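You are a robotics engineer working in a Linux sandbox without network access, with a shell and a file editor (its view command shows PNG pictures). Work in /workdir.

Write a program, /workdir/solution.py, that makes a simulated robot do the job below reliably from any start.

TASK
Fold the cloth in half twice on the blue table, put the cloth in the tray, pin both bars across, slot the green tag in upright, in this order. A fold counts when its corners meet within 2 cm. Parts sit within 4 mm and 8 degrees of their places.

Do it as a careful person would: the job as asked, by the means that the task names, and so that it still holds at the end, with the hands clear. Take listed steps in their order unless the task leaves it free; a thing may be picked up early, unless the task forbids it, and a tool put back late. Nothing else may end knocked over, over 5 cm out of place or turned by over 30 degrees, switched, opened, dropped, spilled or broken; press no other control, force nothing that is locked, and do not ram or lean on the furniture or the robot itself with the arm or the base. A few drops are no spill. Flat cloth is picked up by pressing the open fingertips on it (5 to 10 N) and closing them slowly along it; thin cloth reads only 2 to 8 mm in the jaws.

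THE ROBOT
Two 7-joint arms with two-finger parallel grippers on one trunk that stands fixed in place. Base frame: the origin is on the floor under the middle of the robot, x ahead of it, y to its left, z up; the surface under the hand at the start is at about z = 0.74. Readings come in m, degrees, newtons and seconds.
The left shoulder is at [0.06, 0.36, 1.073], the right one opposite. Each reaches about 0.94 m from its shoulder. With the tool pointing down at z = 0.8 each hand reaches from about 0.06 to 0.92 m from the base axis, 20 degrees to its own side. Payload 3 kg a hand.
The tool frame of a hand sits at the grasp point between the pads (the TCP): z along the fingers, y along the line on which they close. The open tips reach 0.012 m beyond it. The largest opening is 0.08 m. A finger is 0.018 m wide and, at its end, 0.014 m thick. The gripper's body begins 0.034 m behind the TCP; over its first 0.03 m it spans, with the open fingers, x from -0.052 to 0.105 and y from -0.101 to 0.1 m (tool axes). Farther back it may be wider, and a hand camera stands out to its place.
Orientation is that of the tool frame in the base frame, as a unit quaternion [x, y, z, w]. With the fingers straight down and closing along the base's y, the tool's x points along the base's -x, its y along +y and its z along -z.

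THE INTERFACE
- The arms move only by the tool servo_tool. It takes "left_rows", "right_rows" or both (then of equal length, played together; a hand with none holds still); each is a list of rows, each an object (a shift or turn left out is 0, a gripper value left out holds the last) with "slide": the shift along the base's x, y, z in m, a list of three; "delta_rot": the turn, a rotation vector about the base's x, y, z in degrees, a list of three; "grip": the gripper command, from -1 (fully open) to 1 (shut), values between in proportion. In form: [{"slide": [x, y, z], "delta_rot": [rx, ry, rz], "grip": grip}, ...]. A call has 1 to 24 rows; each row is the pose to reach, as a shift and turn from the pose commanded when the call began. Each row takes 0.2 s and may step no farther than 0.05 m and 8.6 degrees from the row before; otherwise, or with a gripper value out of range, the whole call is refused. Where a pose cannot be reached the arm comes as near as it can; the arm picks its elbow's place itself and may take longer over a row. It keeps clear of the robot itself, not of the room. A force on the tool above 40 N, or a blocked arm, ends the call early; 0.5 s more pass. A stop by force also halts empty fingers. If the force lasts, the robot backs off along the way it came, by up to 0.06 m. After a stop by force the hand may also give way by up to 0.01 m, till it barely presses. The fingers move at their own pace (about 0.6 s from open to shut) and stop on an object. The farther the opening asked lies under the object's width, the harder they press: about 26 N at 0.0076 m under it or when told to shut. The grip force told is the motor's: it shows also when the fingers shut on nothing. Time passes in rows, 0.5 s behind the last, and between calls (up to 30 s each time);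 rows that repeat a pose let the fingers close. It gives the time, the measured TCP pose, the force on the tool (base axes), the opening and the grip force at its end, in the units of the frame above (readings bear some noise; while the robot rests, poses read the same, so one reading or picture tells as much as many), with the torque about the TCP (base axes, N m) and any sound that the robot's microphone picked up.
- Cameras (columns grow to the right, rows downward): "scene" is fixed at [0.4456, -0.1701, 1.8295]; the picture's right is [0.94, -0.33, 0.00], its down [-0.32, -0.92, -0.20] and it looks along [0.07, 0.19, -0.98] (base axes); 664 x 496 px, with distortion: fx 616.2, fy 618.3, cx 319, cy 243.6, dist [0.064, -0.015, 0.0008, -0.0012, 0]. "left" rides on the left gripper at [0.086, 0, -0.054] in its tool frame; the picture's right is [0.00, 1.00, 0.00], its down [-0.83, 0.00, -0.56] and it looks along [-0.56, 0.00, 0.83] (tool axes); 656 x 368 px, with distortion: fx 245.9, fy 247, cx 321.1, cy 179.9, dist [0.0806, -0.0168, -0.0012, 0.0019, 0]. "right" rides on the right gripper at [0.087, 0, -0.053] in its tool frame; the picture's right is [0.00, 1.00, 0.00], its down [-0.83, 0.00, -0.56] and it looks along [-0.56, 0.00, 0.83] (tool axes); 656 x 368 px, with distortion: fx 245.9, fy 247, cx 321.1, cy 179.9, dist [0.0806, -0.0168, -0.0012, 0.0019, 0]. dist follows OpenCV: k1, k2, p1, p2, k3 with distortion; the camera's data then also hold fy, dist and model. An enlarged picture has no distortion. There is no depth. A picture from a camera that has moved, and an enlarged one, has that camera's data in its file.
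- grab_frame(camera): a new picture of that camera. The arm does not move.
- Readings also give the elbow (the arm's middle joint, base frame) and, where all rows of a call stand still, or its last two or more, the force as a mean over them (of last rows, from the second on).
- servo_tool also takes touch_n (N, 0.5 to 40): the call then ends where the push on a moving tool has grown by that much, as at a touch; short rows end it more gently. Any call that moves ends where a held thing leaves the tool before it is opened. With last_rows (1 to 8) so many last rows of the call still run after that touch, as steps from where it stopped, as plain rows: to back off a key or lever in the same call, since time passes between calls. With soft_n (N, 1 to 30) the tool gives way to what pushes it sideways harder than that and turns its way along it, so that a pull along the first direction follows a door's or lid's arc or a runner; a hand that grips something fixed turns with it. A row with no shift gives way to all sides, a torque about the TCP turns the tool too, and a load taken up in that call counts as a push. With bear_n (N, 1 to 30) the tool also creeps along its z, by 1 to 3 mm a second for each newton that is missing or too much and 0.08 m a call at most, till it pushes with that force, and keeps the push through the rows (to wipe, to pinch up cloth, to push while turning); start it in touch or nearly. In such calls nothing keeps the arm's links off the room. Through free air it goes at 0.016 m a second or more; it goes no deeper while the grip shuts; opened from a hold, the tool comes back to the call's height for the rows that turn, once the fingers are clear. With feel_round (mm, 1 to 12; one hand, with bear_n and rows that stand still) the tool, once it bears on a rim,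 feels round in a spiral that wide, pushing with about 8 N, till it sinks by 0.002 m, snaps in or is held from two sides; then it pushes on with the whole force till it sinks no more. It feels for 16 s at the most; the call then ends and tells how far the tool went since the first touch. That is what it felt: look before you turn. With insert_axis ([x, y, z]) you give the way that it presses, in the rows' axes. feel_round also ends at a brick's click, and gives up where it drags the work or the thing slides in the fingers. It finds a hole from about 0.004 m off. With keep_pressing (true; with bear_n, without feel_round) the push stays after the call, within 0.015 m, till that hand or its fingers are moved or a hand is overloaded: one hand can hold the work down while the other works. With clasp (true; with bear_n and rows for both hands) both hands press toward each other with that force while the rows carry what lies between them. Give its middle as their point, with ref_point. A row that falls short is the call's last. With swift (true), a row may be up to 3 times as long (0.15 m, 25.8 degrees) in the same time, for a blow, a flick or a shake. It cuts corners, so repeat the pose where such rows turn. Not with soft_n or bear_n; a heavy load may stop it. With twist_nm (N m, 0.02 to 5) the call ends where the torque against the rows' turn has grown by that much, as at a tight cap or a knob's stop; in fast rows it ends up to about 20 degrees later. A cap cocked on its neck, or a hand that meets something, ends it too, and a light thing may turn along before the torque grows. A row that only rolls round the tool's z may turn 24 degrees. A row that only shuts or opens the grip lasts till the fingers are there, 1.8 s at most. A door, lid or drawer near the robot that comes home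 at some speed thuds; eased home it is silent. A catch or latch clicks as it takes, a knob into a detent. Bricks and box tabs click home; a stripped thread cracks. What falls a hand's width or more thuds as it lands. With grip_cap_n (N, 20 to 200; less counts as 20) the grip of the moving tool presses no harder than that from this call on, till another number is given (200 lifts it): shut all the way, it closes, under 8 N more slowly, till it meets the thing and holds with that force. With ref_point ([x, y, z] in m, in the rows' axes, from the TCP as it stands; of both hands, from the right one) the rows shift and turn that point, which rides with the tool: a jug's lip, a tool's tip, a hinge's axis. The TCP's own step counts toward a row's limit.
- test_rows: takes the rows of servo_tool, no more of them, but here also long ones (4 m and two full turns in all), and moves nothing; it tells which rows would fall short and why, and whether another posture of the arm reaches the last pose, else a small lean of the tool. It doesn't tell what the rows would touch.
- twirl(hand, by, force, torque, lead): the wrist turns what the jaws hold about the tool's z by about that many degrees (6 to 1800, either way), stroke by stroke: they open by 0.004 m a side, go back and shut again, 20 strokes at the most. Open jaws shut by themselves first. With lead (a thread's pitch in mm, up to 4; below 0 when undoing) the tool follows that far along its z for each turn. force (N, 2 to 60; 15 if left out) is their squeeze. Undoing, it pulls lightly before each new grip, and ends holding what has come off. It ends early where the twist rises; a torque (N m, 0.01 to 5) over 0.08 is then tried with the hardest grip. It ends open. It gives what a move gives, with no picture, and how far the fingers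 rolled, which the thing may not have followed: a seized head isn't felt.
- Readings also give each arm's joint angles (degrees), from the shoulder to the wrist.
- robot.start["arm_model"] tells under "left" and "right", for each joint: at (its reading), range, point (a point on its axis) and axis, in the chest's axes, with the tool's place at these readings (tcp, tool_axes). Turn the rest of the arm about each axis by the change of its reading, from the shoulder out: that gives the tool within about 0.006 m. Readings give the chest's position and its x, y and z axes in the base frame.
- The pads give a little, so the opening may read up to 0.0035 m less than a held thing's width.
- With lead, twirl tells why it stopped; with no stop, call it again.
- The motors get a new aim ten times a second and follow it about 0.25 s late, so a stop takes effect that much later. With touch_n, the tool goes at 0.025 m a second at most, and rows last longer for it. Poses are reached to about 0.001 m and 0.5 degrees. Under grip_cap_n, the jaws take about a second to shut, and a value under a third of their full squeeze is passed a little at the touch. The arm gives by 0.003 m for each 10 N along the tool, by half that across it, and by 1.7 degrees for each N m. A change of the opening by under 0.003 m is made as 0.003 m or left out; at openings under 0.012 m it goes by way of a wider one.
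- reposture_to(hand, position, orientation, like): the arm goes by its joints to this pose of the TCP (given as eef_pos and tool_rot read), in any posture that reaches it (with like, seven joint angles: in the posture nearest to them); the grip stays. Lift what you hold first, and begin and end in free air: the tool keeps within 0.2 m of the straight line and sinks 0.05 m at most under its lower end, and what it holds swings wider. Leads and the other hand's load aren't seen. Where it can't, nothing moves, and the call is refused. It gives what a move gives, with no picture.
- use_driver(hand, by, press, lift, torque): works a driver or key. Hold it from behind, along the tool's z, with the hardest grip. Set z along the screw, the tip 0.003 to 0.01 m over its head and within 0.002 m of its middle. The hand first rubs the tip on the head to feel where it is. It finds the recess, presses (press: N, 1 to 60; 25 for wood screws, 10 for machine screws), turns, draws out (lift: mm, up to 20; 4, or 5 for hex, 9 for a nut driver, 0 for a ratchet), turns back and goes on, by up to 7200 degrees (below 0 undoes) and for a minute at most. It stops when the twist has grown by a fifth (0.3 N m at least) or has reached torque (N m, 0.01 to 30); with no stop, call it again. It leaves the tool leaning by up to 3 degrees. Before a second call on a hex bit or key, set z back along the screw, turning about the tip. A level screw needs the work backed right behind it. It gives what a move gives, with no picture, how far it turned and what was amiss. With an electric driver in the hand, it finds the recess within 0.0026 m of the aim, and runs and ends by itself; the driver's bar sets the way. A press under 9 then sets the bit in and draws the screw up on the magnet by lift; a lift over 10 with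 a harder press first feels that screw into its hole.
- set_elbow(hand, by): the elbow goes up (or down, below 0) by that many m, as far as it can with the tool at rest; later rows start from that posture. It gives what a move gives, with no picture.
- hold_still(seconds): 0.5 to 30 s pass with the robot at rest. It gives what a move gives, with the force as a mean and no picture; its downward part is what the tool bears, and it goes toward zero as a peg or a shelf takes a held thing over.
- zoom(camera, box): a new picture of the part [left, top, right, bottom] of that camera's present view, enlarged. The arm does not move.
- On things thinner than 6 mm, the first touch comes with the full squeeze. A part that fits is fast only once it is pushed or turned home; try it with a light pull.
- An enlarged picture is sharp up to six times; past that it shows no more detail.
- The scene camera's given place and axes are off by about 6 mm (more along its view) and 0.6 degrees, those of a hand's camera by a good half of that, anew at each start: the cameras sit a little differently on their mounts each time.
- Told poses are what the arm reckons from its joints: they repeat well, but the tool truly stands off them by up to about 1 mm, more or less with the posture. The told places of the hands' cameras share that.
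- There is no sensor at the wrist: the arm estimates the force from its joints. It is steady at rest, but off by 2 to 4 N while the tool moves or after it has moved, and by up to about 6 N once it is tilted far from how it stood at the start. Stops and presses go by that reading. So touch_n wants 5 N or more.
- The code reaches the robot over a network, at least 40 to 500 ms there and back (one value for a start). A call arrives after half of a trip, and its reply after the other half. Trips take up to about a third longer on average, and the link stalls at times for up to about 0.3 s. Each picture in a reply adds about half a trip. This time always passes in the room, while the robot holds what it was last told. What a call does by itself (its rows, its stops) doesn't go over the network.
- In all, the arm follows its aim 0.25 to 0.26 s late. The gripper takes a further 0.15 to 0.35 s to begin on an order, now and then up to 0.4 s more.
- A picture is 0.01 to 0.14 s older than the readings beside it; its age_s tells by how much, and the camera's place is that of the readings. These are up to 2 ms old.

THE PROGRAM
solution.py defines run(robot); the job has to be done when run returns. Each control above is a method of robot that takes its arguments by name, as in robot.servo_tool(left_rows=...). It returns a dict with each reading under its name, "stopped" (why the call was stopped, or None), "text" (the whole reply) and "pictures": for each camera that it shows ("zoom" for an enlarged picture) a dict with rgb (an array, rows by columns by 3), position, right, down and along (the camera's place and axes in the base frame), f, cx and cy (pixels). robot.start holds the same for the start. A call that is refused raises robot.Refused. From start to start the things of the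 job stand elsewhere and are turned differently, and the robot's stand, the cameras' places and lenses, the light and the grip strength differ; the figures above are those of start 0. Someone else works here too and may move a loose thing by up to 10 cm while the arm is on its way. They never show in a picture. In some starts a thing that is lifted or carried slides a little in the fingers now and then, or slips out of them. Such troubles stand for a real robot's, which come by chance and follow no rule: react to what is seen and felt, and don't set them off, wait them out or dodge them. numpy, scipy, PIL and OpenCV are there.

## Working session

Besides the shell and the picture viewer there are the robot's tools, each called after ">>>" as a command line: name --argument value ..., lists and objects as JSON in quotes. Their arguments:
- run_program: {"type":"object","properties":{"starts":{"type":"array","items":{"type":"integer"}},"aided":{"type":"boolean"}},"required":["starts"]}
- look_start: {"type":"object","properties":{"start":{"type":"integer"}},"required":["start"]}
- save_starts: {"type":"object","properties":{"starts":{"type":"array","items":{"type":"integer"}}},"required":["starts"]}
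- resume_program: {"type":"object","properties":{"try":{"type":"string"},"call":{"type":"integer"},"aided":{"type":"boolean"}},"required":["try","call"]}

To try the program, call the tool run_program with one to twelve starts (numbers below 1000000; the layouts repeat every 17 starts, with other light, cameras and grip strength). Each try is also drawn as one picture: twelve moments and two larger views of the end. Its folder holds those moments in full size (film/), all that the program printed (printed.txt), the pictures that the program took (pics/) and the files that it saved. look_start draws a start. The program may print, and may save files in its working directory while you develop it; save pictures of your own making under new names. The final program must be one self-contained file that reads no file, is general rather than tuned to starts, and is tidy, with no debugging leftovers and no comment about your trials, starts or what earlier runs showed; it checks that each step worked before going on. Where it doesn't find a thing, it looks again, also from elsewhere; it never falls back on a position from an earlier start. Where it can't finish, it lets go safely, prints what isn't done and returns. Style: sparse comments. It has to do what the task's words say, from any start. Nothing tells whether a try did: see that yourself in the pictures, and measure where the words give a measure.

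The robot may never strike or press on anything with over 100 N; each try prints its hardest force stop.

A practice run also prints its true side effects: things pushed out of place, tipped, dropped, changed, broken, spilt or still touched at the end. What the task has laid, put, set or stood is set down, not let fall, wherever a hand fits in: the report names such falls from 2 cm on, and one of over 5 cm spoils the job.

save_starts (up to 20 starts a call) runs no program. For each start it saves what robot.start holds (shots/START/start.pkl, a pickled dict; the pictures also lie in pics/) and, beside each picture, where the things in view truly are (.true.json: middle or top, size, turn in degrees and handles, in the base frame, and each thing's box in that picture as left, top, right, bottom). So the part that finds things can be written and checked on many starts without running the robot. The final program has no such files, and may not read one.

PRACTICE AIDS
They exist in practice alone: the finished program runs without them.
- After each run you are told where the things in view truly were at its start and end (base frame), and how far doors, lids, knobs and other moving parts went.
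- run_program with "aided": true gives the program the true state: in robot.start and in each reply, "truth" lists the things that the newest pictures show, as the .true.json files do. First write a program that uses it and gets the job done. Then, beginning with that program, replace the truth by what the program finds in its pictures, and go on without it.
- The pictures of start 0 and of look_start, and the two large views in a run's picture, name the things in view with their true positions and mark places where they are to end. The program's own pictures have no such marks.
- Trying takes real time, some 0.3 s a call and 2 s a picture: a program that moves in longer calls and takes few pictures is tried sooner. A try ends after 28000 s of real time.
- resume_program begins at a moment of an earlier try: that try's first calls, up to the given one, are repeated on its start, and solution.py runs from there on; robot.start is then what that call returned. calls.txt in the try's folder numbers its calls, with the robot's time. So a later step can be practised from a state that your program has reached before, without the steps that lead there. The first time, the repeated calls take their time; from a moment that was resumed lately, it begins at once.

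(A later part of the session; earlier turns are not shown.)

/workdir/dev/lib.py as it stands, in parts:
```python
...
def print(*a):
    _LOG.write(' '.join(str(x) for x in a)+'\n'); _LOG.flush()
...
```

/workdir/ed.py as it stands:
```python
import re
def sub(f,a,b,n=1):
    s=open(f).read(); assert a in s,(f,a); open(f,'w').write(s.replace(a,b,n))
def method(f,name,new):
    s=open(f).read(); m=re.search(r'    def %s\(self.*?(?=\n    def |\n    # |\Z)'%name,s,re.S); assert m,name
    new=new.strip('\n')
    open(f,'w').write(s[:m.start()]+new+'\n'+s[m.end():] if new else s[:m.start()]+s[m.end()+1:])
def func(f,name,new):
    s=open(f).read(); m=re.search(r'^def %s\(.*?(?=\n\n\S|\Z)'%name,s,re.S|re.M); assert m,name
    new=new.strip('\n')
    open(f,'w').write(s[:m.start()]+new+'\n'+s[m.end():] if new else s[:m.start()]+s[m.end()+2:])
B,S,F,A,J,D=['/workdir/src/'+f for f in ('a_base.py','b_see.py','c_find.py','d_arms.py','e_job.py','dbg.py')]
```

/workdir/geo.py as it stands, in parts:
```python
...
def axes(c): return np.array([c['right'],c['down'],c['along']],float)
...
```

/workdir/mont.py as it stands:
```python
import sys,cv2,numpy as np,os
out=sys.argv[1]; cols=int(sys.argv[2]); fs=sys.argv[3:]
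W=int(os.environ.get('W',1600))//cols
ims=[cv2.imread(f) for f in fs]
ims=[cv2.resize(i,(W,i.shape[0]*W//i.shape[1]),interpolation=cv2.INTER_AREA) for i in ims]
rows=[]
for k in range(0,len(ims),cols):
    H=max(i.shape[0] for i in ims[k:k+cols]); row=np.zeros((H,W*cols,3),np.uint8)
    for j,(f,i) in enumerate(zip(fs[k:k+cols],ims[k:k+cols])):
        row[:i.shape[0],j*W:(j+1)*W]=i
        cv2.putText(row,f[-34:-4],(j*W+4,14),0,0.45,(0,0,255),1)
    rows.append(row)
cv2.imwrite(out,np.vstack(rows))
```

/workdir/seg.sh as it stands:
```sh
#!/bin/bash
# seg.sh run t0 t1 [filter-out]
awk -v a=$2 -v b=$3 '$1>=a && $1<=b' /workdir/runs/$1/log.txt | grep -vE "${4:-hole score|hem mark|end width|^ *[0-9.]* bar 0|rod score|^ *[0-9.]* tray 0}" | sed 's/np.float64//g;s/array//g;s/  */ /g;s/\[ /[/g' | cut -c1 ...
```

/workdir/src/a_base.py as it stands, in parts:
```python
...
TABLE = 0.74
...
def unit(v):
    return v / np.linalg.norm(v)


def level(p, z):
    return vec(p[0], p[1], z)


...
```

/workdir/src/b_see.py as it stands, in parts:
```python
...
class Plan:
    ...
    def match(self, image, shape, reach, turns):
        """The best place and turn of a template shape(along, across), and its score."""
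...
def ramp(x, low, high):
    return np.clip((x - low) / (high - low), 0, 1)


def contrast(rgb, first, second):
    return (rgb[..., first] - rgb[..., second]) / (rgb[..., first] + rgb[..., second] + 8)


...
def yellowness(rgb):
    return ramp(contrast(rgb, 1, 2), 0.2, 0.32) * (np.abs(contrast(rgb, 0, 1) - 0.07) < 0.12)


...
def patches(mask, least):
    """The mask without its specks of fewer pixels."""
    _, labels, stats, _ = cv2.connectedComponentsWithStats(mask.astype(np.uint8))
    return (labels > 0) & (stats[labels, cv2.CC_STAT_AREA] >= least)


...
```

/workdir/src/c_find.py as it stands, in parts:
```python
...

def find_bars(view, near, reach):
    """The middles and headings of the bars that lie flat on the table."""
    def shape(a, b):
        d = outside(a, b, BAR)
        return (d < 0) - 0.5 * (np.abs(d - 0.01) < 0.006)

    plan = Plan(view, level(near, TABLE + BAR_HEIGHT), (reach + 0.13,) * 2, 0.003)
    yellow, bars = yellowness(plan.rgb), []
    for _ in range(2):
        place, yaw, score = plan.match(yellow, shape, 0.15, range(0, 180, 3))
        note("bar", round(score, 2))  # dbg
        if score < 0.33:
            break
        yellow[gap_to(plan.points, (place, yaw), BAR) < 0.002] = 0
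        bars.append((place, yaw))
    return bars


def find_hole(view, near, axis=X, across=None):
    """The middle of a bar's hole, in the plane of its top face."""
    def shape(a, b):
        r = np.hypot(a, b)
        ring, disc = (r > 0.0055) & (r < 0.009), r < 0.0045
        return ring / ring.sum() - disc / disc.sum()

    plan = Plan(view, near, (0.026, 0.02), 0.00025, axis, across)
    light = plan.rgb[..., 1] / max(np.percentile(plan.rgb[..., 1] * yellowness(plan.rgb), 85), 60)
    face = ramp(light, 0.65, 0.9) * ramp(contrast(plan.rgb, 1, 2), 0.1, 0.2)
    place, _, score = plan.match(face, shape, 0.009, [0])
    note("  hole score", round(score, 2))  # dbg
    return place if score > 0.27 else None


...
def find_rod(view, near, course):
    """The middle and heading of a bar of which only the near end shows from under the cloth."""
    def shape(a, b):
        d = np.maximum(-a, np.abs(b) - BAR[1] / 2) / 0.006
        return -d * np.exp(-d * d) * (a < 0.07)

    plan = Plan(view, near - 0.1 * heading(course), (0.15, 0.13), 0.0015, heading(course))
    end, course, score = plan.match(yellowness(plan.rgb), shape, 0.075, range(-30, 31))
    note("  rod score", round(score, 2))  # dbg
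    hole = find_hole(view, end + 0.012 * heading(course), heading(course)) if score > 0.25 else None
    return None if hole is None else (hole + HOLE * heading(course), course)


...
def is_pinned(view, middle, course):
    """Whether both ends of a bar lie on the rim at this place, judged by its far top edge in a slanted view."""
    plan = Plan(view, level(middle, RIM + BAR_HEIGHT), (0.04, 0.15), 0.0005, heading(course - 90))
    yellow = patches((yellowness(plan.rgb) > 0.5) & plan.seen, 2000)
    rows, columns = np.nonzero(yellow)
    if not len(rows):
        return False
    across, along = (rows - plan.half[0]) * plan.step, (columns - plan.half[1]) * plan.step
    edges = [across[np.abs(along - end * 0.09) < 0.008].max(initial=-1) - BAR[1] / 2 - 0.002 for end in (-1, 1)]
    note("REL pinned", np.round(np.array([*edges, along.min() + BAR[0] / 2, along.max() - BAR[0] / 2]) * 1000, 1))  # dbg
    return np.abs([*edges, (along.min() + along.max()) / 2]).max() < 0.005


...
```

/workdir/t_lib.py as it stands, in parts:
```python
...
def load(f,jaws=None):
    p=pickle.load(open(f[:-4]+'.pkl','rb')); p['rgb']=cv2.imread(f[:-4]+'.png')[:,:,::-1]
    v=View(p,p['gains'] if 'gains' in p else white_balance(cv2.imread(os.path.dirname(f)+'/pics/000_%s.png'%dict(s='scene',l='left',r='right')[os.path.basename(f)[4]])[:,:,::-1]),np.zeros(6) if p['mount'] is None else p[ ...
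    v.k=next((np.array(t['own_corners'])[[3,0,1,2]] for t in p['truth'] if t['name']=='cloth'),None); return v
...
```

```bash
cd /workdir && W=140 ./seg.sh 123_start142 72 170 "hole score" | cut -c1-100 | sed 's/J\[.*\]//' | awk 'NR>20'; echo; W=140 ./seg.sh 123_start141 40 250 " mv |hole score" | head -60
```

```text
 101.9 mv r [315.8 -115.2 756. ] w39.6 F[1 0 1]  
 103.5 mv r [374.8 -114.8 860.8] w39.6 F[1 0 -1]  
 104.9 mv r [375. -114.6 860.8] w39.6 F[1 0 -1]  STOP settle
 105.7 mv r [374. -114.4 879.8] w39.6 F[1 0 0]  
 106.9 mv r [366.4 -115.3 958.7] w79.6 F[2 2 0]  
 106.9 pic 012_r
 106.9 bar 0.41
 106.9 bar 0.2
 109.9 mv r [660.9 -160.6 957.1] w79.6 F[0 0 1]  
 109.9 pic 013_r
 109.9 bar 0.58
 109.9 bar 0.07
 109.9 MISHAP lay_out_rod the bar does not lie where it was put
 111.5 mv r [660.6 -160.3 957.5] w79.6 F[1 0 0]  
 112.4 mv l [420.2 503.8 1049.9] w80.0 F[-2 0 -1]  
 114.6 mv r [386.2 -115.2 957.5] w79.6 F[2 0 0]  
 114.6 pic 014_r
 114.6 bar 0.39
 114.6 bar 0.2
 117.6 mv r [659.6 -159.8 957.3] w79.6 F[0 0 1]  
 117.6 pic 015_r
 117.6 bar 0.58
 117.6 bar 0.06
 117.6 grip 0.085 []
 121.5 mv r [692.8 -244.9 825.8] w32.6 F[0 0 1]  
 122.9 mv r [692.1 -244.3 780.8] w32.6 F[1 1 -1]  
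 124.8 mv r [693.2 -244.6 755.3] w32.6 F[0 2 2]  
 126.0 mv r [693.2 -244.5 755.3] w21.6 F[0 1 2]  
 126.0 pic 016_r
 126.0 in hand [2.5 -0.75 0. ]
 127.8 mv r [693. -244.9 794.8] w21.6 F[1 2 0]  
 130.4 mv r [509. -238.2 795.6] w21.6 F[2 1 1]  
 133.4 mv r [508.8 -147.9 860.3] w21.6 F[2 0 -1]  
 135.4 mv r [316.3 -114.9 794.6] w21.6 F[1 0 0]  
 136.3 mv r [315.7 -115.3 786.6] w21.6 F[1 1 1]  
 138.0 mv r [316.1 -114.7 770.9] w21.6 F[1 1 1]  STOP stopped in row 6 (ri
 139.1 mv r [316.3 -114.8 770.8] w21.6 F[2 0 1]  STOP stopped in row 2 (ri
 140.3 mv r [316.3 -114.8 770.8] w39.6 F[2 0 0]  
 141.9 mv r [376. -114.7 876.3] w39.6 F[1 1 0]  
 143.4 mv r [366.2 -115.1 957.2] w79.6 F[1 2 0]  
 143.4 pic 017_r
 143.4 bar 0.22
 145.3 mv r [318.1 -115.6 1089.4] w79.6 F[1 0 2]  
 145.3 pic 018_r
 145.3 bar 0.08
 148.2 mv r [360.3 -150.9 1033. ] w79.6 F[3 1 1]  
 148.2 pic 019_r
 148.2 bar 0.3
 151.0 mv r [526.2 -148.1 1101.1] w79.6 F[-1 1 1]  
 151.0 pic 020_r
 151.0 bar 0.07
 153.8 mv r [552.1 96.1 1102. ] w79.6 F[1 0 1]  
 153.8 pic 021_r
 153.8 bar 0.04
 155.1 mv l [420.3 503.9 1049.8] w80.0 F[0 0 -1]  
 156.2 mv r [552.1 95.6 1102. ] w79.6 F[1 0 1]  
 160.7 mv l [420.2 504.1 1050.3] w80.0 F[0 -2 -1]  | r [420.7 -502.8 1049.
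 163.5 mv r [421.2 -503.2 1049.9] w79.6 F[2 1 3]  STOP settle

 42.6 pic 007_r
 42.6 mismatch 0.21439166
 42.6 mount right (([0.33, 0. , 0.04]), ([0.49, -0.65, -8.25]))
 42.6 bar 0.44
 42.6 bar 0.42
 42.6 survey [0.35 -0.25 0.74] (([0.53, -0.03, 0.74]), -2.0) (([0.54, 0.31, 0.78]), (0.6088984117601941)) (([0.7 , 0.14, 0.81]), 90) [(([0.7
 48.0 pic 008_l
 48.0 pic 009_r
 48.0 end width 263
 48.0 end width 263
 66.5 MISHAP fold_lengthwise the cloth is not in both hands
 82.5 pic 010_l
 82.5 pic 011_r
 82.5 end width 261
 82.5 end width 252
 124.6 pic 012_r
 124.6 bar 0.58
 124.6 bar 0.53
 124.6 grip 0.085 [(([0.79, -0.11, 0.76]), 72.0)]
 134.0 pic 013_r
 134.0 in hand [2. -0.5 0. ]
 156.8 pic 014_r
 156.8 bar 0.63
 156.8 bar 0.02
 161.4 pic 015_l
 161.4 pic 016_r
 161.4 end width 96
 161.4 end width 130
 172.6 pic 017_r
 177.1 pic 018_l
 177.1 pic 019_r
 177.1 end width 94
 177.1 end width 130
 188.1 pic 020_r
 193.2 pic 021_l
 193.2 pic 022_r
 193.2 end width 130
 204.5 pic 023_r
 209.6 pic 024_l
 209.6 pic 025_r
 209.6 end width 130
 220.4 pic 026_r
 224.9 pic 027_l
 224.9 pic 028_r
 236.2 pic 029_r
```

```bash
cd /workdir && W=200 ./seg.sh 123_start138 697 730 "hole score"; echo; W=200 ./seg.sh 123_start146 352 390 "hole score"
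```

```text
 699.3 mv r [484.1 114.7 957.2] w79.6 F[1 -1 0] J[45 20 5 112 -14 43 59] 
 699.3 pic 081_r
 699.3 REL pinned [-0.5 -1.5 1.5 0.5]
 702.8 mv r [800.6 -259.1 957.3] w79.6 F[0 1 -1] J[9 48 -2 62 2 76 7] 
 702.8 pic 082_r
 702.8 bar 0.57
 702.8 bar 0.05
 702.8 grip None []
 705.6 mv r [846.7 -386.8 849.3] w19.9 F[0 0 -1] J[-2 61 -1 57 1 62 -12] 
 707.8 mv r [846.4 -389.9 783. ] w19.9 F[-1 -1 -1] J[-2 68 -1 54 1 58 -13] 
 710.0 mv r [847.1 -389. 768.6] w19.9 F[0 -1 0] J[-2 70 -1 52 1 57 -12] STOP stopped in row 7 (right hand): the force on the tool changed by as much as was a
 711.4 mv r [847.4 -389. 768.6] w19.8 F[0 -2 6] J[-2 70 -1 52 1 57 -12] 
 713.5 mv r [855.7 -434.9 768.7] w19.8 F[-1 0 2] J[-5 76 -1 41 1 62 -16] STOP stopped in row 8 (right hand): the force on the tool passed its limit at 40 N (t
 713.5 MISHAP <lambda> stopped in row 8 (right hand): the force on the tool passed its limit at 40 N (the readings are from after the stop); the commanded pose is now the measured one
 714.8 mv r [855.7 -434.7 768.7] w33.9 F[0 0 0] J[-5 76 -1 41 1 62 -16] 
 716.4 mv r [855.7 -434.7 879.1] w33.9 F[1 0 -2] J[-5 63 -1 48 1 68 -16] 
 718.1 mv r [764.6 -353.8 958. ] w80.0 F[0 -1 0] J[2 37 -2 81 1 67 0] 
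 718.1 pic 083_r
 718.1 bar 0.56
 718.1 bar 0.09
 720.1 mv r [820.9 -330.9 958.1] w80.0 F[0 -1 0] J[3 52 -2 54 2 79 2] 
 720.1 pic 084_r
 720.1 bar 0.58
 720.1 bar 0.04
 720.1 grip None []
 722.2 mv r [854. -420.2 848.5] w20.0 F[0 0 0] J[-4 62 0 54 1 61 -15] 
 723.7 mv r [853.1 -421. 782.3] w20.0 F[0 -2 -1] J[-4 69 0 51 1 57 -15] 
 725.8 mv r [854.4 -421.2 769. ] w20.0 F[0 -1 0] J[-4 72 0 49 1 57 -15] STOP stopped in row 6 (right hand): the force on the tool changed by as much as was a
 727.2 mv r [854.8 -420.9 769. ] w20.0 F[-2 -1 6] J[-4 72 0 49 1 57 -15] 
 729.2 mv r [862.6 -472.8 769. ] w20.0 F[1 2 6] J[-8 83 0 28 1 66 -19] STOP out of reach
 729.2 STOP ['right hand out of reach, approached as far as the arm can: row 7 (row 7: the arm is stretched; short by 0.001 m and 0.0 degrees)'] [[-8.2, 82.6, -0.2, 28.4, 1.2, 66.0, -18.6]]
 729.2 MISHAP <lambda> out of reach

 352.0 mv r [484.3 267. 957.8] w80.1 F[1 -1 0] J[64 42 -9 76 -3 57 59] 
 352.0 pic 039_r
 352.0 REL pinned [-0.5 -0.5 -0.5 0. ]
 355.7 mv r [799.4 -45.9 953.7] w80.1 F[-1 0 0] J[27 57 -9 50 10 70 19] 
 355.7 pic 040_r
 355.7 bar 0.52
 355.7 bar 0.08
 355.7 grip None []
 358.3 mv r [842. -101.1 847.7] w20.1 F[0 -1 -1] J[26 63 -12 56 7 50 20] 
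 359.8 mv r [841.9 -101.1 782.9] w20.1 F[1 0 1] J[25 71 -12 51 7 46 21] 
 361.8 mv r [841.5 -101. 764.5] w20.1 F[1 -1 1] J[25 74 -11 49 7 46 21] 
 363.3 mv r [842.9 -100.4 758.2] w20.1 F[-1 -2 2] J[25 75 -11 47 7 46 21] 
 365.8 mv r [842.2 -162.1 754.4] w20.1 F[0 0 0] J[21 69 -10 59 8 40 16] STOP stopped in row 10 (right hand): the force on the tool passed its limit at 40 N (
 365.8 MISHAP <lambda> stopped in row 10 (right hand): the force on the tool passed its limit at 40 N (the readings are from after the stop); the commanded pose is now the measured one
 367.1 mv r [841.8 -161.4 754.4] w34.2 F[0 0 0] J[21 69 -10 60 8 40 16] 
 369.0 mv r [841.7 -161.8 879.3] w34.2 F[-1 -1 0] J[22 55 -11 66 7 47 16] 
 370.6 mv r [778.7 -135.8 959. ] w79.8 F[0 1 -1] J[22 49 -8 60 8 76 14] 
 370.6 pic 041_r
 370.6 bar 0.55
 370.6 bar 0.08
 372.8 mv r [821.2 -64.2 949.3] w79.8 F[0 -1 0] J[24 56 -7 52 8 63 17] 
 372.8 pic 042_r
 372.8 bar 0.55
 372.8 bar 0.07
 372.8 grip None []
 374.9 mv r [863.6 -141.8 848. ] w19.8 F[-2 0 0] J[24 63 -13 59 5 43 24] 
 376.4 mv r [863.9 -143.3 782. ] w19.8 F[0 0 0] J[23 71 -12 53 5 40 25] 
 378.3 mv r [864.7 -143. 770.7] w19.8 F[0 -2 2] J[23 73 -12 51 5 40 25] STOP stopped in row 6 (right hand): the force on the tool changed by as much as was a
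 379.8 mv r [865.2 -143.2 770.9] w19.8 F[-1 -1 3] J[23 73 -12 51 5 40 25] 
 384.2 mv r [791. -228.4 770.6] w19.8 F[5 0 12] J[21 53 -12 91 6 19 18] 
 385.9 mv r [787.9 -228.3 871.6] w19.8 F[0 0 -1] J[22 41 -13 95 4 28 18] 
 386.8 mv r [788.3 -228.7 880.4] w19.8 F[-1 -1 -1] J[22 40 -13 95 4 28 18] 
 388.4 mv r [778.7 -135.9 957.9] w80.1 F[1 -2 0] J[21 49 -7 60 6 76 15] 
 388.4 pic 043_r
 388.4 bar 0.58
 388.4 bar 0.05
 388.4 grip 0.085 []
```

```bash
cd /workdir && W=1400 python3 mont.py view/b.png 3 runs/123_start142/012_r.png runs/123_start142/013_r.png runs/123_start141/010_l.png runs/123_start141/014_r.png runs/123_start141/015_l.png runs/123_start141/017_r.png runs/123_start146/040_r.png runs/123_start146/041_r.png runs/123_start138/082_r.png; W=200 ./seg.sh 123_start141 48 125 "hole score|pic" | sed 's/J\[[^]]*\]//g' | cut -c1-150
```

```text
 48.0 mv l [533.4 118. 859.9] w80.0 F[0 0 2]  | r [523.2 -181.7 859.5] w80.0 F[1 1 -1]  
 48.0 end width 263
 48.0 end width 263
 50.9 mv l [525. 127.9 762.8] w44.0 F[1 0 2]  | r [525.5 -177.2 762.3] w44.0 F[0 0 -1]  
 53.1 mv l [525. 127.6 754.3] w44.0 F[-1 1 2]  STOP stopped in row 6 (left hand): the force on the tool changed by as much as was as
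 55.2 mv r [525.4 -177.6 754.4] w44.0 F[-1 -1 2]  STOP stopped in row 6 (right hand): the force on the tool changed by as much as was a
 66.5 mv l [525.3 127.3 753.9] w0.0 F[-1 -2 4]  | r [525.4 -177.2 754.2] w2.2 F[0 1 4]  
 66.5 MISHAP fold_lengthwise the cloth is not in both hands
 68.4 mv l [525.3 127.1 754. ] w33.8 F[1 -2 4]  
 70.4 mv l [524.7 127.9 878.2] w34.0 F[1 -1 -1]  
 77.3 mv r [525.5 -177.2 754.5] w34.3 F[-1 0 0]  
 79.4 mv r [525.9 -177.7 877.5] w34.3 F[0 0 -3]  
 81.1 mv l [524.6 128.4 878.8] w34.0 F[0 0 2]  STOP settle
 82.5 mv l [525.5 124.5 860.1] w79.5 F[1 0 1]  | r [525.8 -175.2 860.2] w80.0 F[-1 0 -1]  
 82.5 end width 261
 82.5 end width 252
 85.2 mv l [529.9 120.3 762.6] w43.5 F[1 2 0]  | r [525.1 -180.3 762.7] w44.0 F[0 0 -2]  
 87.4 mv l [530.3 120.5 754.2] w43.5 F[0 1 2]  STOP stopped in row 7 (left hand): the force on the tool changed by as much as was as
 89.5 mv r [524.8 -181. 754.6] w44.0 F[0 0 1]  STOP stopped in row 6 (right hand): the force on the tool changed by as much as was a
 95.5 mv l [530.4 120.2 754.2] w1.5 F[1 0 4]  | r [525.9 -180.4 754.1] w2.2 F[0 1 5]  
 97.2 mv l [530.7 119.9 797.8] w1.5 F[1 -2 1]  | r [525. -181.8 796.3] w2.2 F[-1 1 -1]  
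 99.8 mv l [530.3 120.2 883.2] w1.5 F[0 0 -1]  | r [524.8 -181.3 881.2] w2.2 F[1 3 -2]  
 103.4 mv l [679.3 122.3 880.2] w1.5 F[-1 -1 0]  | r [678.9 -179.3 878.8] w2.2 F[-2 2 -2]  
 108.6 mv l [529.4 121.6 761.3] w1.5 F[1 0 1]  | r [528.9 -179.6 759.6] w2.2 F[0 2 -1]  
 110.5 mv l [528.7 122.6 761.2] w39.5 F[2 1 1]  | r [529.3 -179.5 758.8] w40.3 F[-1 0 -2]  
 112.2 mv l [528.9 122.9 860.4] w39.5 F[0 1 1]  | r [529. -179.9 859.4] w40.3 F[-1 1 -3]  
 113.7 mv l [529.4 122.3 920.6] w39.5 F[1 -1 1]  
 117.8 mv l [420.4 503.2 1050.3] w79.5 F[0 0 -1]  
 120.1 mv l [420.3 503.2 1049.9] w79.5 F[1 0 2]  STOP settle
 121.2 mv r [529.1 -179.7 880.1] w40.3 F[1 0 -3]  
 124.6 mv r [680.8 -100.4 957.7] w80.0 F[-1 -2 -3]  
 124.6 bar 0.58
 124.6 bar 0.53
 124.6 grip 0.085 [(([0.79, -0.11, 0.76]), 72.0)]
```

View /workdir/view/b.png

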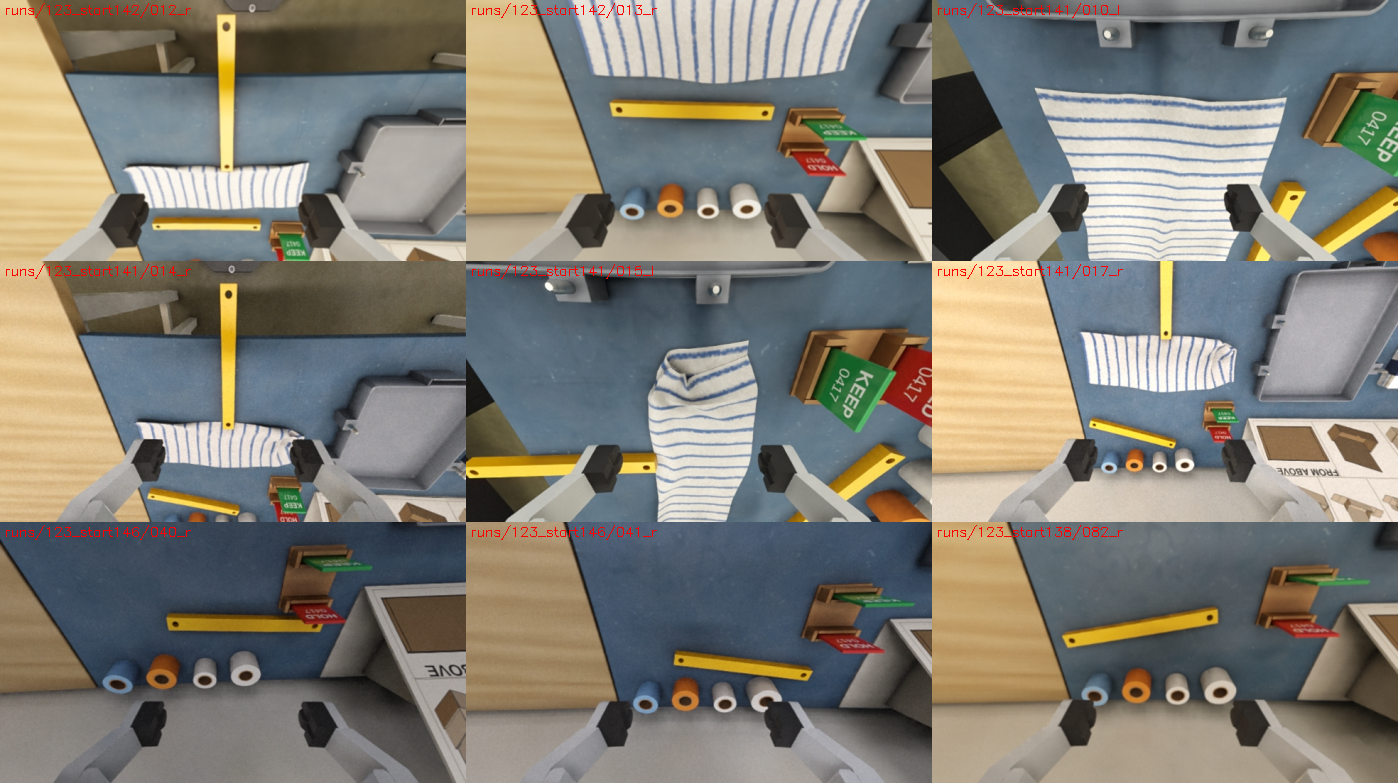

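```bash
cd /workdir && d=runs/123_start147; grep -E "pic .*z" $d/log.txt | awk '{printf "%s:%s ", $1,$3}'; W=1500 python3 mont.py view/b.png 4 $(ls $d/0*_lz.png | tail -16); cat > t_pinch.py <<'E'
import glob,re,numpy as np
rows=[]
for d in sorted(glob.glob('runs/*')):
    if int(d[5:8])<95: continue
    try: L=open(d+'/log.txt').read().split('\n')
    except: continue
    for i,l in enumerate(L):
        if ' mv ' in l and l.count(' w4')==2 and re.search(r'76\d\.\d?\s*\] w4[34]',l) and 'STOP' not in l and 'changed by' in L[i+1]:
            F=[int(f.split()[-1]) for f in re.findall(r'F\[([^\]]*)\]',l)]
            k=L[i+3]; w=[float(x) for x in re.findall(r' w([\d.]+)',k)]; G=[int(f.split()[-1]) for f in re.findall(r'F\[([^\]]*)\]',k)]
            z=[float(x.split()[-1]) for x in re.findall(r'[lr] \[([^\]]*)\]',k)]
            if len(w)==2:
                for h in range(2): rows.append((F[h],G[h],w[h],z[h],h,d[5:]))
import collections
c=collections.defaultdict(list)
for r in rows: c[r[0]].append(r[2])
for k in sorted(c): print(k,len(c[k]),collections.Counter(np.round(c[k],1).tolist()).most_common(6))
print([r for r in rows if r[2]<1.8])
E
python3 t_pinch.py
```

```text
193.9:020_lz 197.2:021_lz 203.2:022_lz 209.7:023_lz 222.9:024_lz 245.4:026_lz 248.8:027_lz 256.0:028_lz 262.6:029_lz 275.6:030_lz 299.8:032_lz 303.1:033_lz 308.6:034_lz 315.1:035_lz 328.2:036_lz 353.1:039_lz 356.4:040_lz 362.0:041_lz 374.0:043_lz 386.8:044_lz 392.6:045_lz -3 2 [(5.6, 1), (0.0, 1)]
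-2 13 [(2.2, 4), (2.5, 3), (2.3, 3), (2.0, 2), (7.6, 1)]
-1 49 [(2.2, 13), (2.3, 11), (2.9, 3), (2.1, 3), (2.4, 3), (3.2, 2)]
0 74 [(2.2, 20), (2.4, 13), (2.3, 8), (3.2, 4), (2.1, 4), (2.5, 3)]
1 59 [(2.4, 14), (2.2, 11), (2.1, 10), (2.3, 5), (4.3, 4), (2.6, 2)]
2 22 [(2.3, 5), (2.2, 5), (2.4, 3), (0.0, 2), (2.0, 2), (5.5, 1)]
3 4 [(2.4, 1), (1.6, 1), (0.0, 1), (2.2, 1)]
4 3 [(2.4, 2), (2.2, 1)]
[(0, 5, 0.0, 756.6, 0, '099_start12'), (-1, 5, 0.0, 755.7, 0, '099_start12'), (-3, 6, 0.0, 756.2, 1, '099_start12'), (0, 6, 0.0, 754.1, 0, '100_start94'), (1, 5, 1.7, 754.8, 0, '107_start17'), (0, 6, 1.7, 754.2, 1, '107_start17'), (0, 4, 0.0, 754.3, 1, '107_start18'), (2, 5, 0.0, 754.6, 0, '107_start20'), (3, 4, 1.6, 754.8, 0, '107_start20'), (1, 6, 0.0, 754.0, 1, '107_start21'), (3, 5, 0.0, 753.8, 1, '107_start34'), (2, 4, 0.0, 753.9, 0, '123_start141'), (0, 4, 1.5, 754.2, 0, '123_start141'), (-1, 4, 0.0, 754.1, 0, '123_start143')]
```

View /workdir/view/b.png

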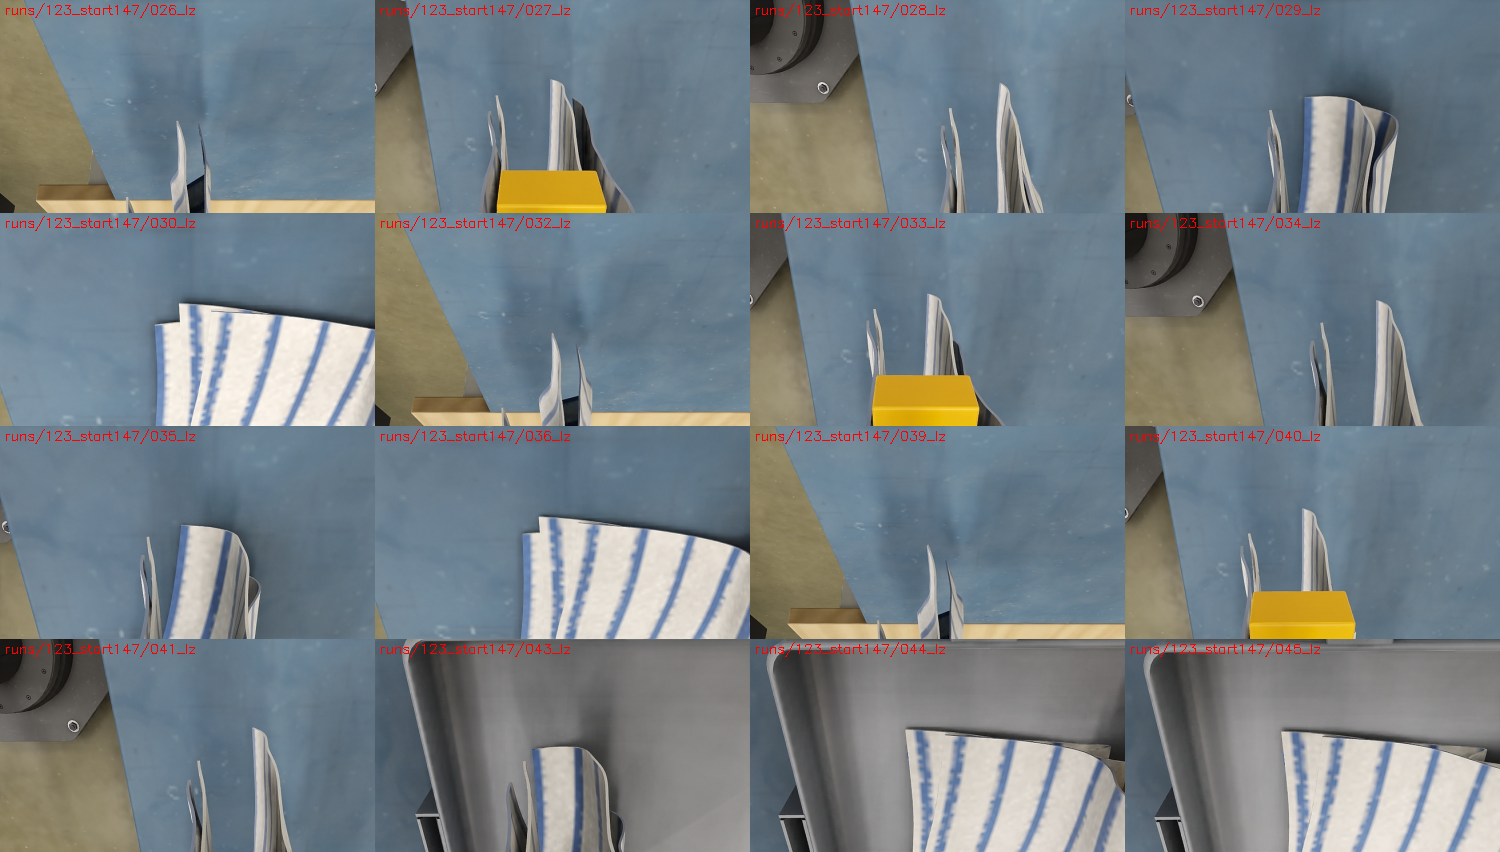

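```bash
cd /workdir && cat t_lib.py; for r in 107_start17 107_start20 107_start18 107_start21 107_start34 100_start94; do echo $r; grep -E "draped|MISHAP|end width" runs/$r/log.txt | sed 's/  */ /g' | cut -c1-80 | head -8 | tr '\n' ';'; echo; done; python3 - <<'E'
import cv2,numpy as np,pickle
for f in ('012_r','014_r','018_r'):
    im=cv2.imread('runs/123_start142/%s.png'%f)[:,:,::-1]; p=pickle.load(open('runs/123_start142/%s.pkl'%f,'rb'))
    print(f,p['gains'],[im[r,318].tolist() for r in range(30,240,20)], im[150,40].tolist(), im[60,40].tolist())
E
```

```text
import os,pickle,sys,glob
src="".join(open('/workdir/src/'+f).read() for f in ('a_base.py','b_see.py','c_find.py'))
def note(*a): pass
exec(src)
np.set_printoptions(precision=1,suppress=True,linewidth=200)
def load(f,jaws=None):
    p=pickle.load(open(f[:-4]+'.pkl','rb')); p['rgb']=cv2.imread(f[:-4]+'.png')[:,:,::-1]
    v=View(p,p['gains'] if 'gains' in p else white_balance(cv2.imread(os.path.dirname(f)+'/pics/000_%s.png'%dict(s='scene',l='left',r='right')[os.path.basename(f)[4]])[:,:,::-1]),np.zeros(6) if p['mount'] is None else p['mount'],np.inf if jaws is None else jaws); v.p=p
    v.k=next((np.array(t['own_corners'])[[3,0,1,2]] for t in p['truth'] if t['name']=='cloth'),None); return v
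def tile(ims,cols,out='/workdir/view/a.png'):
    ims=[np.clip(i if i.ndim==3 else np.dstack([i]*3),0,255).astype(np.uint8) for i in ims]
    while len(ims)%cols: ims.append(ims[0]*0)
    cv2.imwrite(out,np.vstack([np.hstack(ims[r:r+cols]) for r in range(0,len(ims),cols)])[:,:,::-1])
107_start17
 41.5 end width 261; 41.5 end width 263; 68.8 REL draped L [ 12. 59. -13.] R [-6. 30. 0.] from rod None top 0.779; 114.0 end width 107; 114.0 end width 115; 126.9 end width 112; 126.9 end width 117; 141.4 end width 112;
107_start20
 49.2 end width 263; 49.2 end width 263; 61.4 MISHAP fold_lengthwise the cloth is not in both hands; 73.1 end width 259; 73.1 end width 254; 102.9 REL draped L [55. -5. -1.] R [-7. -7. -1.] from rod None top 0.773; 151.1 end width 128; 151.1 end width 133;
107_start18
 46.3 end width 264; 46.3 end width 263; 58.6 MISHAP fold_lengthwise the cloth is not in both hands; 75.7 end width 251; 75.7 end width 253; 104.9 REL draped L [-5. 17. -1.] R [23. 16. 0.] from rod None top 0.769; 151.5 end width 130; 151.5 end width 114;
107_start21
 43.6 end width 263; 43.6 end width 262; 61.0 MISHAP fold_lengthwise the cloth is not in both hands; 71.2 end width 252; 71.2 end width 255; 102.5 REL draped L [-6. 12. -1.] R [-13. 7. -1.] from rod None top 0.764; 144.3 end width 134; 144.3 end width 113;
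107_start34
 42.8 end width 262; 42.8 end width 264; 54.0 MISHAP fold_lengthwise the cloth is not in both hands; 68.2 end width 251; 68.2 end width 260; 94.1 REL draped L [-3. 5. -1.] R [-22. 4. 0.] from rod None top 0.763; 138.4 end width 132; 138.4 end width 132;
100_start94
 45.2 end width 264; 45.2 end width 263; 67.8 MISHAP fold_lengthwise the cloth is not in both hands; 85.8 end width 261; 85.8 end width 251; 116.8 REL draped L [-1. 5. -1.] R [-4. 2. -2.] from rod None top 0.756; 164.0 end width 130; 164.0 end width 132;
012_r [0.95       1.         1.12365591] [[226, 195, 112], [255, 232, 152], [254, 227, 135], [236, 190, 12], [226, 175, 3], [240, 199, 51], [255, 228, 120], [255, 240, 158], [255, 241, 161], [255, 240, 158], [255, 242, 161]] [237, 213, 160] [233, 207, 153]
014_r [0.95       1.         1.12365591] [[254, 233, 151], [254, 236, 157], [255, 230, 140], [243, 203, 55], [228, 178, 4], [235, 189, 27], [254, 225, 107], [255, 241, 157], [255, 243, 163], [255, 242, 161], [239, 222, 165]] [231, 203, 144] [227, 198, 136]
018_r [0.95       1.         1.12365591] [[113, 100, 78], [119, 106, 83], [205, 162, 36], [240, 213, 123], [240, 226, 168], [241, 231, 178], [241, 229, 165], [241, 228, 156], [243, 228, 150], [224, 205, 130], [237, 233, 224]] [208, 180, 120] [213, 187, 132]
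```

```bash
cd /workdir && cp src/c_find.py /tmp/c_old.py && cp src/b_see.py /tmp/b_old.py && PYTHONPATH=. python3 - <<'E'
from ed import *
sub(F,'''def find_bars(view, near, reach):''','''def bar_cover(plan):
    """1 on a bar, also where glare bleaches it; broad pale things such as wood are left out."""
    warmth, green = contrast(plan.rgb, 1, 2), plan.rgb[..., 1]
    broad = cv2.morphologyEx(((warmth > 0.02) & (green > 140)).astype(np.uint8), cv2.MORPH_OPEN,
                             np.ones((int(0.04 / plan.step),) * 2))
    return np.maximum(yellowness(plan.rgb), ramp(warmth, 0.04, 0.1) * ramp(green, 190, 215) * (1 - broad))


def find_bars(view, near, reach):''')
sub(F,'yellow, bars = yellowness(plan.rgb), []','yellow, bars = bar_cover(plan), []')
sub(F,'plan.match(yellowness(plan.rgb), shape, 0.075','plan.match(bar_cover(plan), shape, 0.075')
sub(F,'yellow = patches((yellowness(plan.rgb) > 0.5) & plan.seen, 2000)','yellow = patches((bar_cover(plan) > 0.5) & plan.seen, 2000)')
sub(F,'''    light = plan.rgb[..., 1] / max(np.percentile(plan.rgb[..., 1] * yellowness(plan.rgb), 85), 60)
    face = ramp(light, 0.65, 0.9) * ramp(contrast(plan.rgb, 1, 2), 0.1, 0.2)
''','''    light = plan.rgb[..., 1] / max(np.percentile(plan.rgb[..., 1] * bar_cover(plan), 85), 60)
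    warmth = contrast(plan.rgb, 1, 2)
    face = ramp(light, 0.65, 0.9) * ramp(warmth / np.clip(np.percentile(warmth, 80), 0.06, 0.25), 0.4, 0.8)
''')
E
cat > t_b2.py <<'E'
import sys
from t_lib import *
import t_lib
old={'note':lambda *a:None}; exec(open('src/a_base.py').read()+open('/tmp/b_old.py').read()+open('/tmp/c_old.py').read(),old)
sc=[]
def rec(*a):
    if 'hole' in a[0]: sc.append(a[1])
t_lib.note=rec; old['note']=rec
part=int(sys.argv[1]); n=0; stat={'o':[], 'n':[]}
for d in sorted(glob.glob('runs/1[012]*'))[part::2]:
    try: L=open(d+'/log.txt').read().split('\n')
    except: continue
    pics=[l.split()[-1] for l,m in zip(L,L[1:]) if ' pic ' in l and ' bar 0' in m]
    for name in pics[:(9 if 'start142' in d else 2)]:
        v=load(d+'/'+name+'.png',0.08); near=level(v.eye+0.1*unit(level(v.axes[2],0)),TABLE)
        T=[t for t in v.p['truth'] if t['name']=='keeper bar']
        res=[]
        for key,g in (('o',old),('n',vars(t_lib))):
            bars=g['find_bars'](v,near,0.2); sc.clear(); ref=[g['refine_bar'](v,*b) for b in bars]
            res.append((bars,ref,list(sc)))
            for r in ref:
                if r and T: stat[key].append(min(np.linalg.norm((r[0]-t['centre'])[:2]) for t in T)*1000)
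        n+=1
        if len(res[0][0])!=len(res[1][0]) or sum(r is None for r in res[0][1])!=sum(r is None for r in res[1][1]):
            print(d[5:],name,*[([(np.round(b[0][:2]*1000).tolist(),b[1]) for b in x[0]],[r is not None for r in x[1]],x[2]) for x in res],[t['centre'][:2] for t in T])
print(n,{k:(len(s),np.percentile(s,[50,90,100]).round(1)) for k,s in stat.items()})
E
(timeout 280 python3 t_b2.py 0 > /tmp/o0 & timeout 280 python3 t_b2.py 1 > /tmp/o1; wait); cat /tmp/o0 /tmp/o1 | cut -c1-260
```

```text
70 {'o': (77, array([1.1, 1.9, 2.8])), 'n': (77, array([1.1, 1.9, 2.8]))}
123_start142 012_r ([([676.0, -159.0], 90.0)], [False], [0.0, 0.14]) ([([400.0, -114.0], 0.0), ([694.0, -114.0], 90.0)], [True, False], [0.5, 0.49, 0.15, 0.15]) []
123_start142 014_r ([([675.0, -160.0], 90.0)], [False], [0.0, 0.14]) ([([402.0, -112.0], 0.0)], [True], [0.35, 0.5]) []
123_start142 017_r ([], [], []) ([([418.0, -114.0], 0.0)], [False], [0.34, 0.49]) []
123_start142 018_r ([], [], []) ([([397.0, -111.0], 0.0)], [False], [0.5, 0.48]) []
123_start142 019_r ([], [], []) ([([399.0, -112.0], 0.0)], [False], [0.48, 0.32]) []
75 {'o': (84, array([1. , 1.8, 2.3])), 'n': (84, array([1. , 1.8, 2.3]))}
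```

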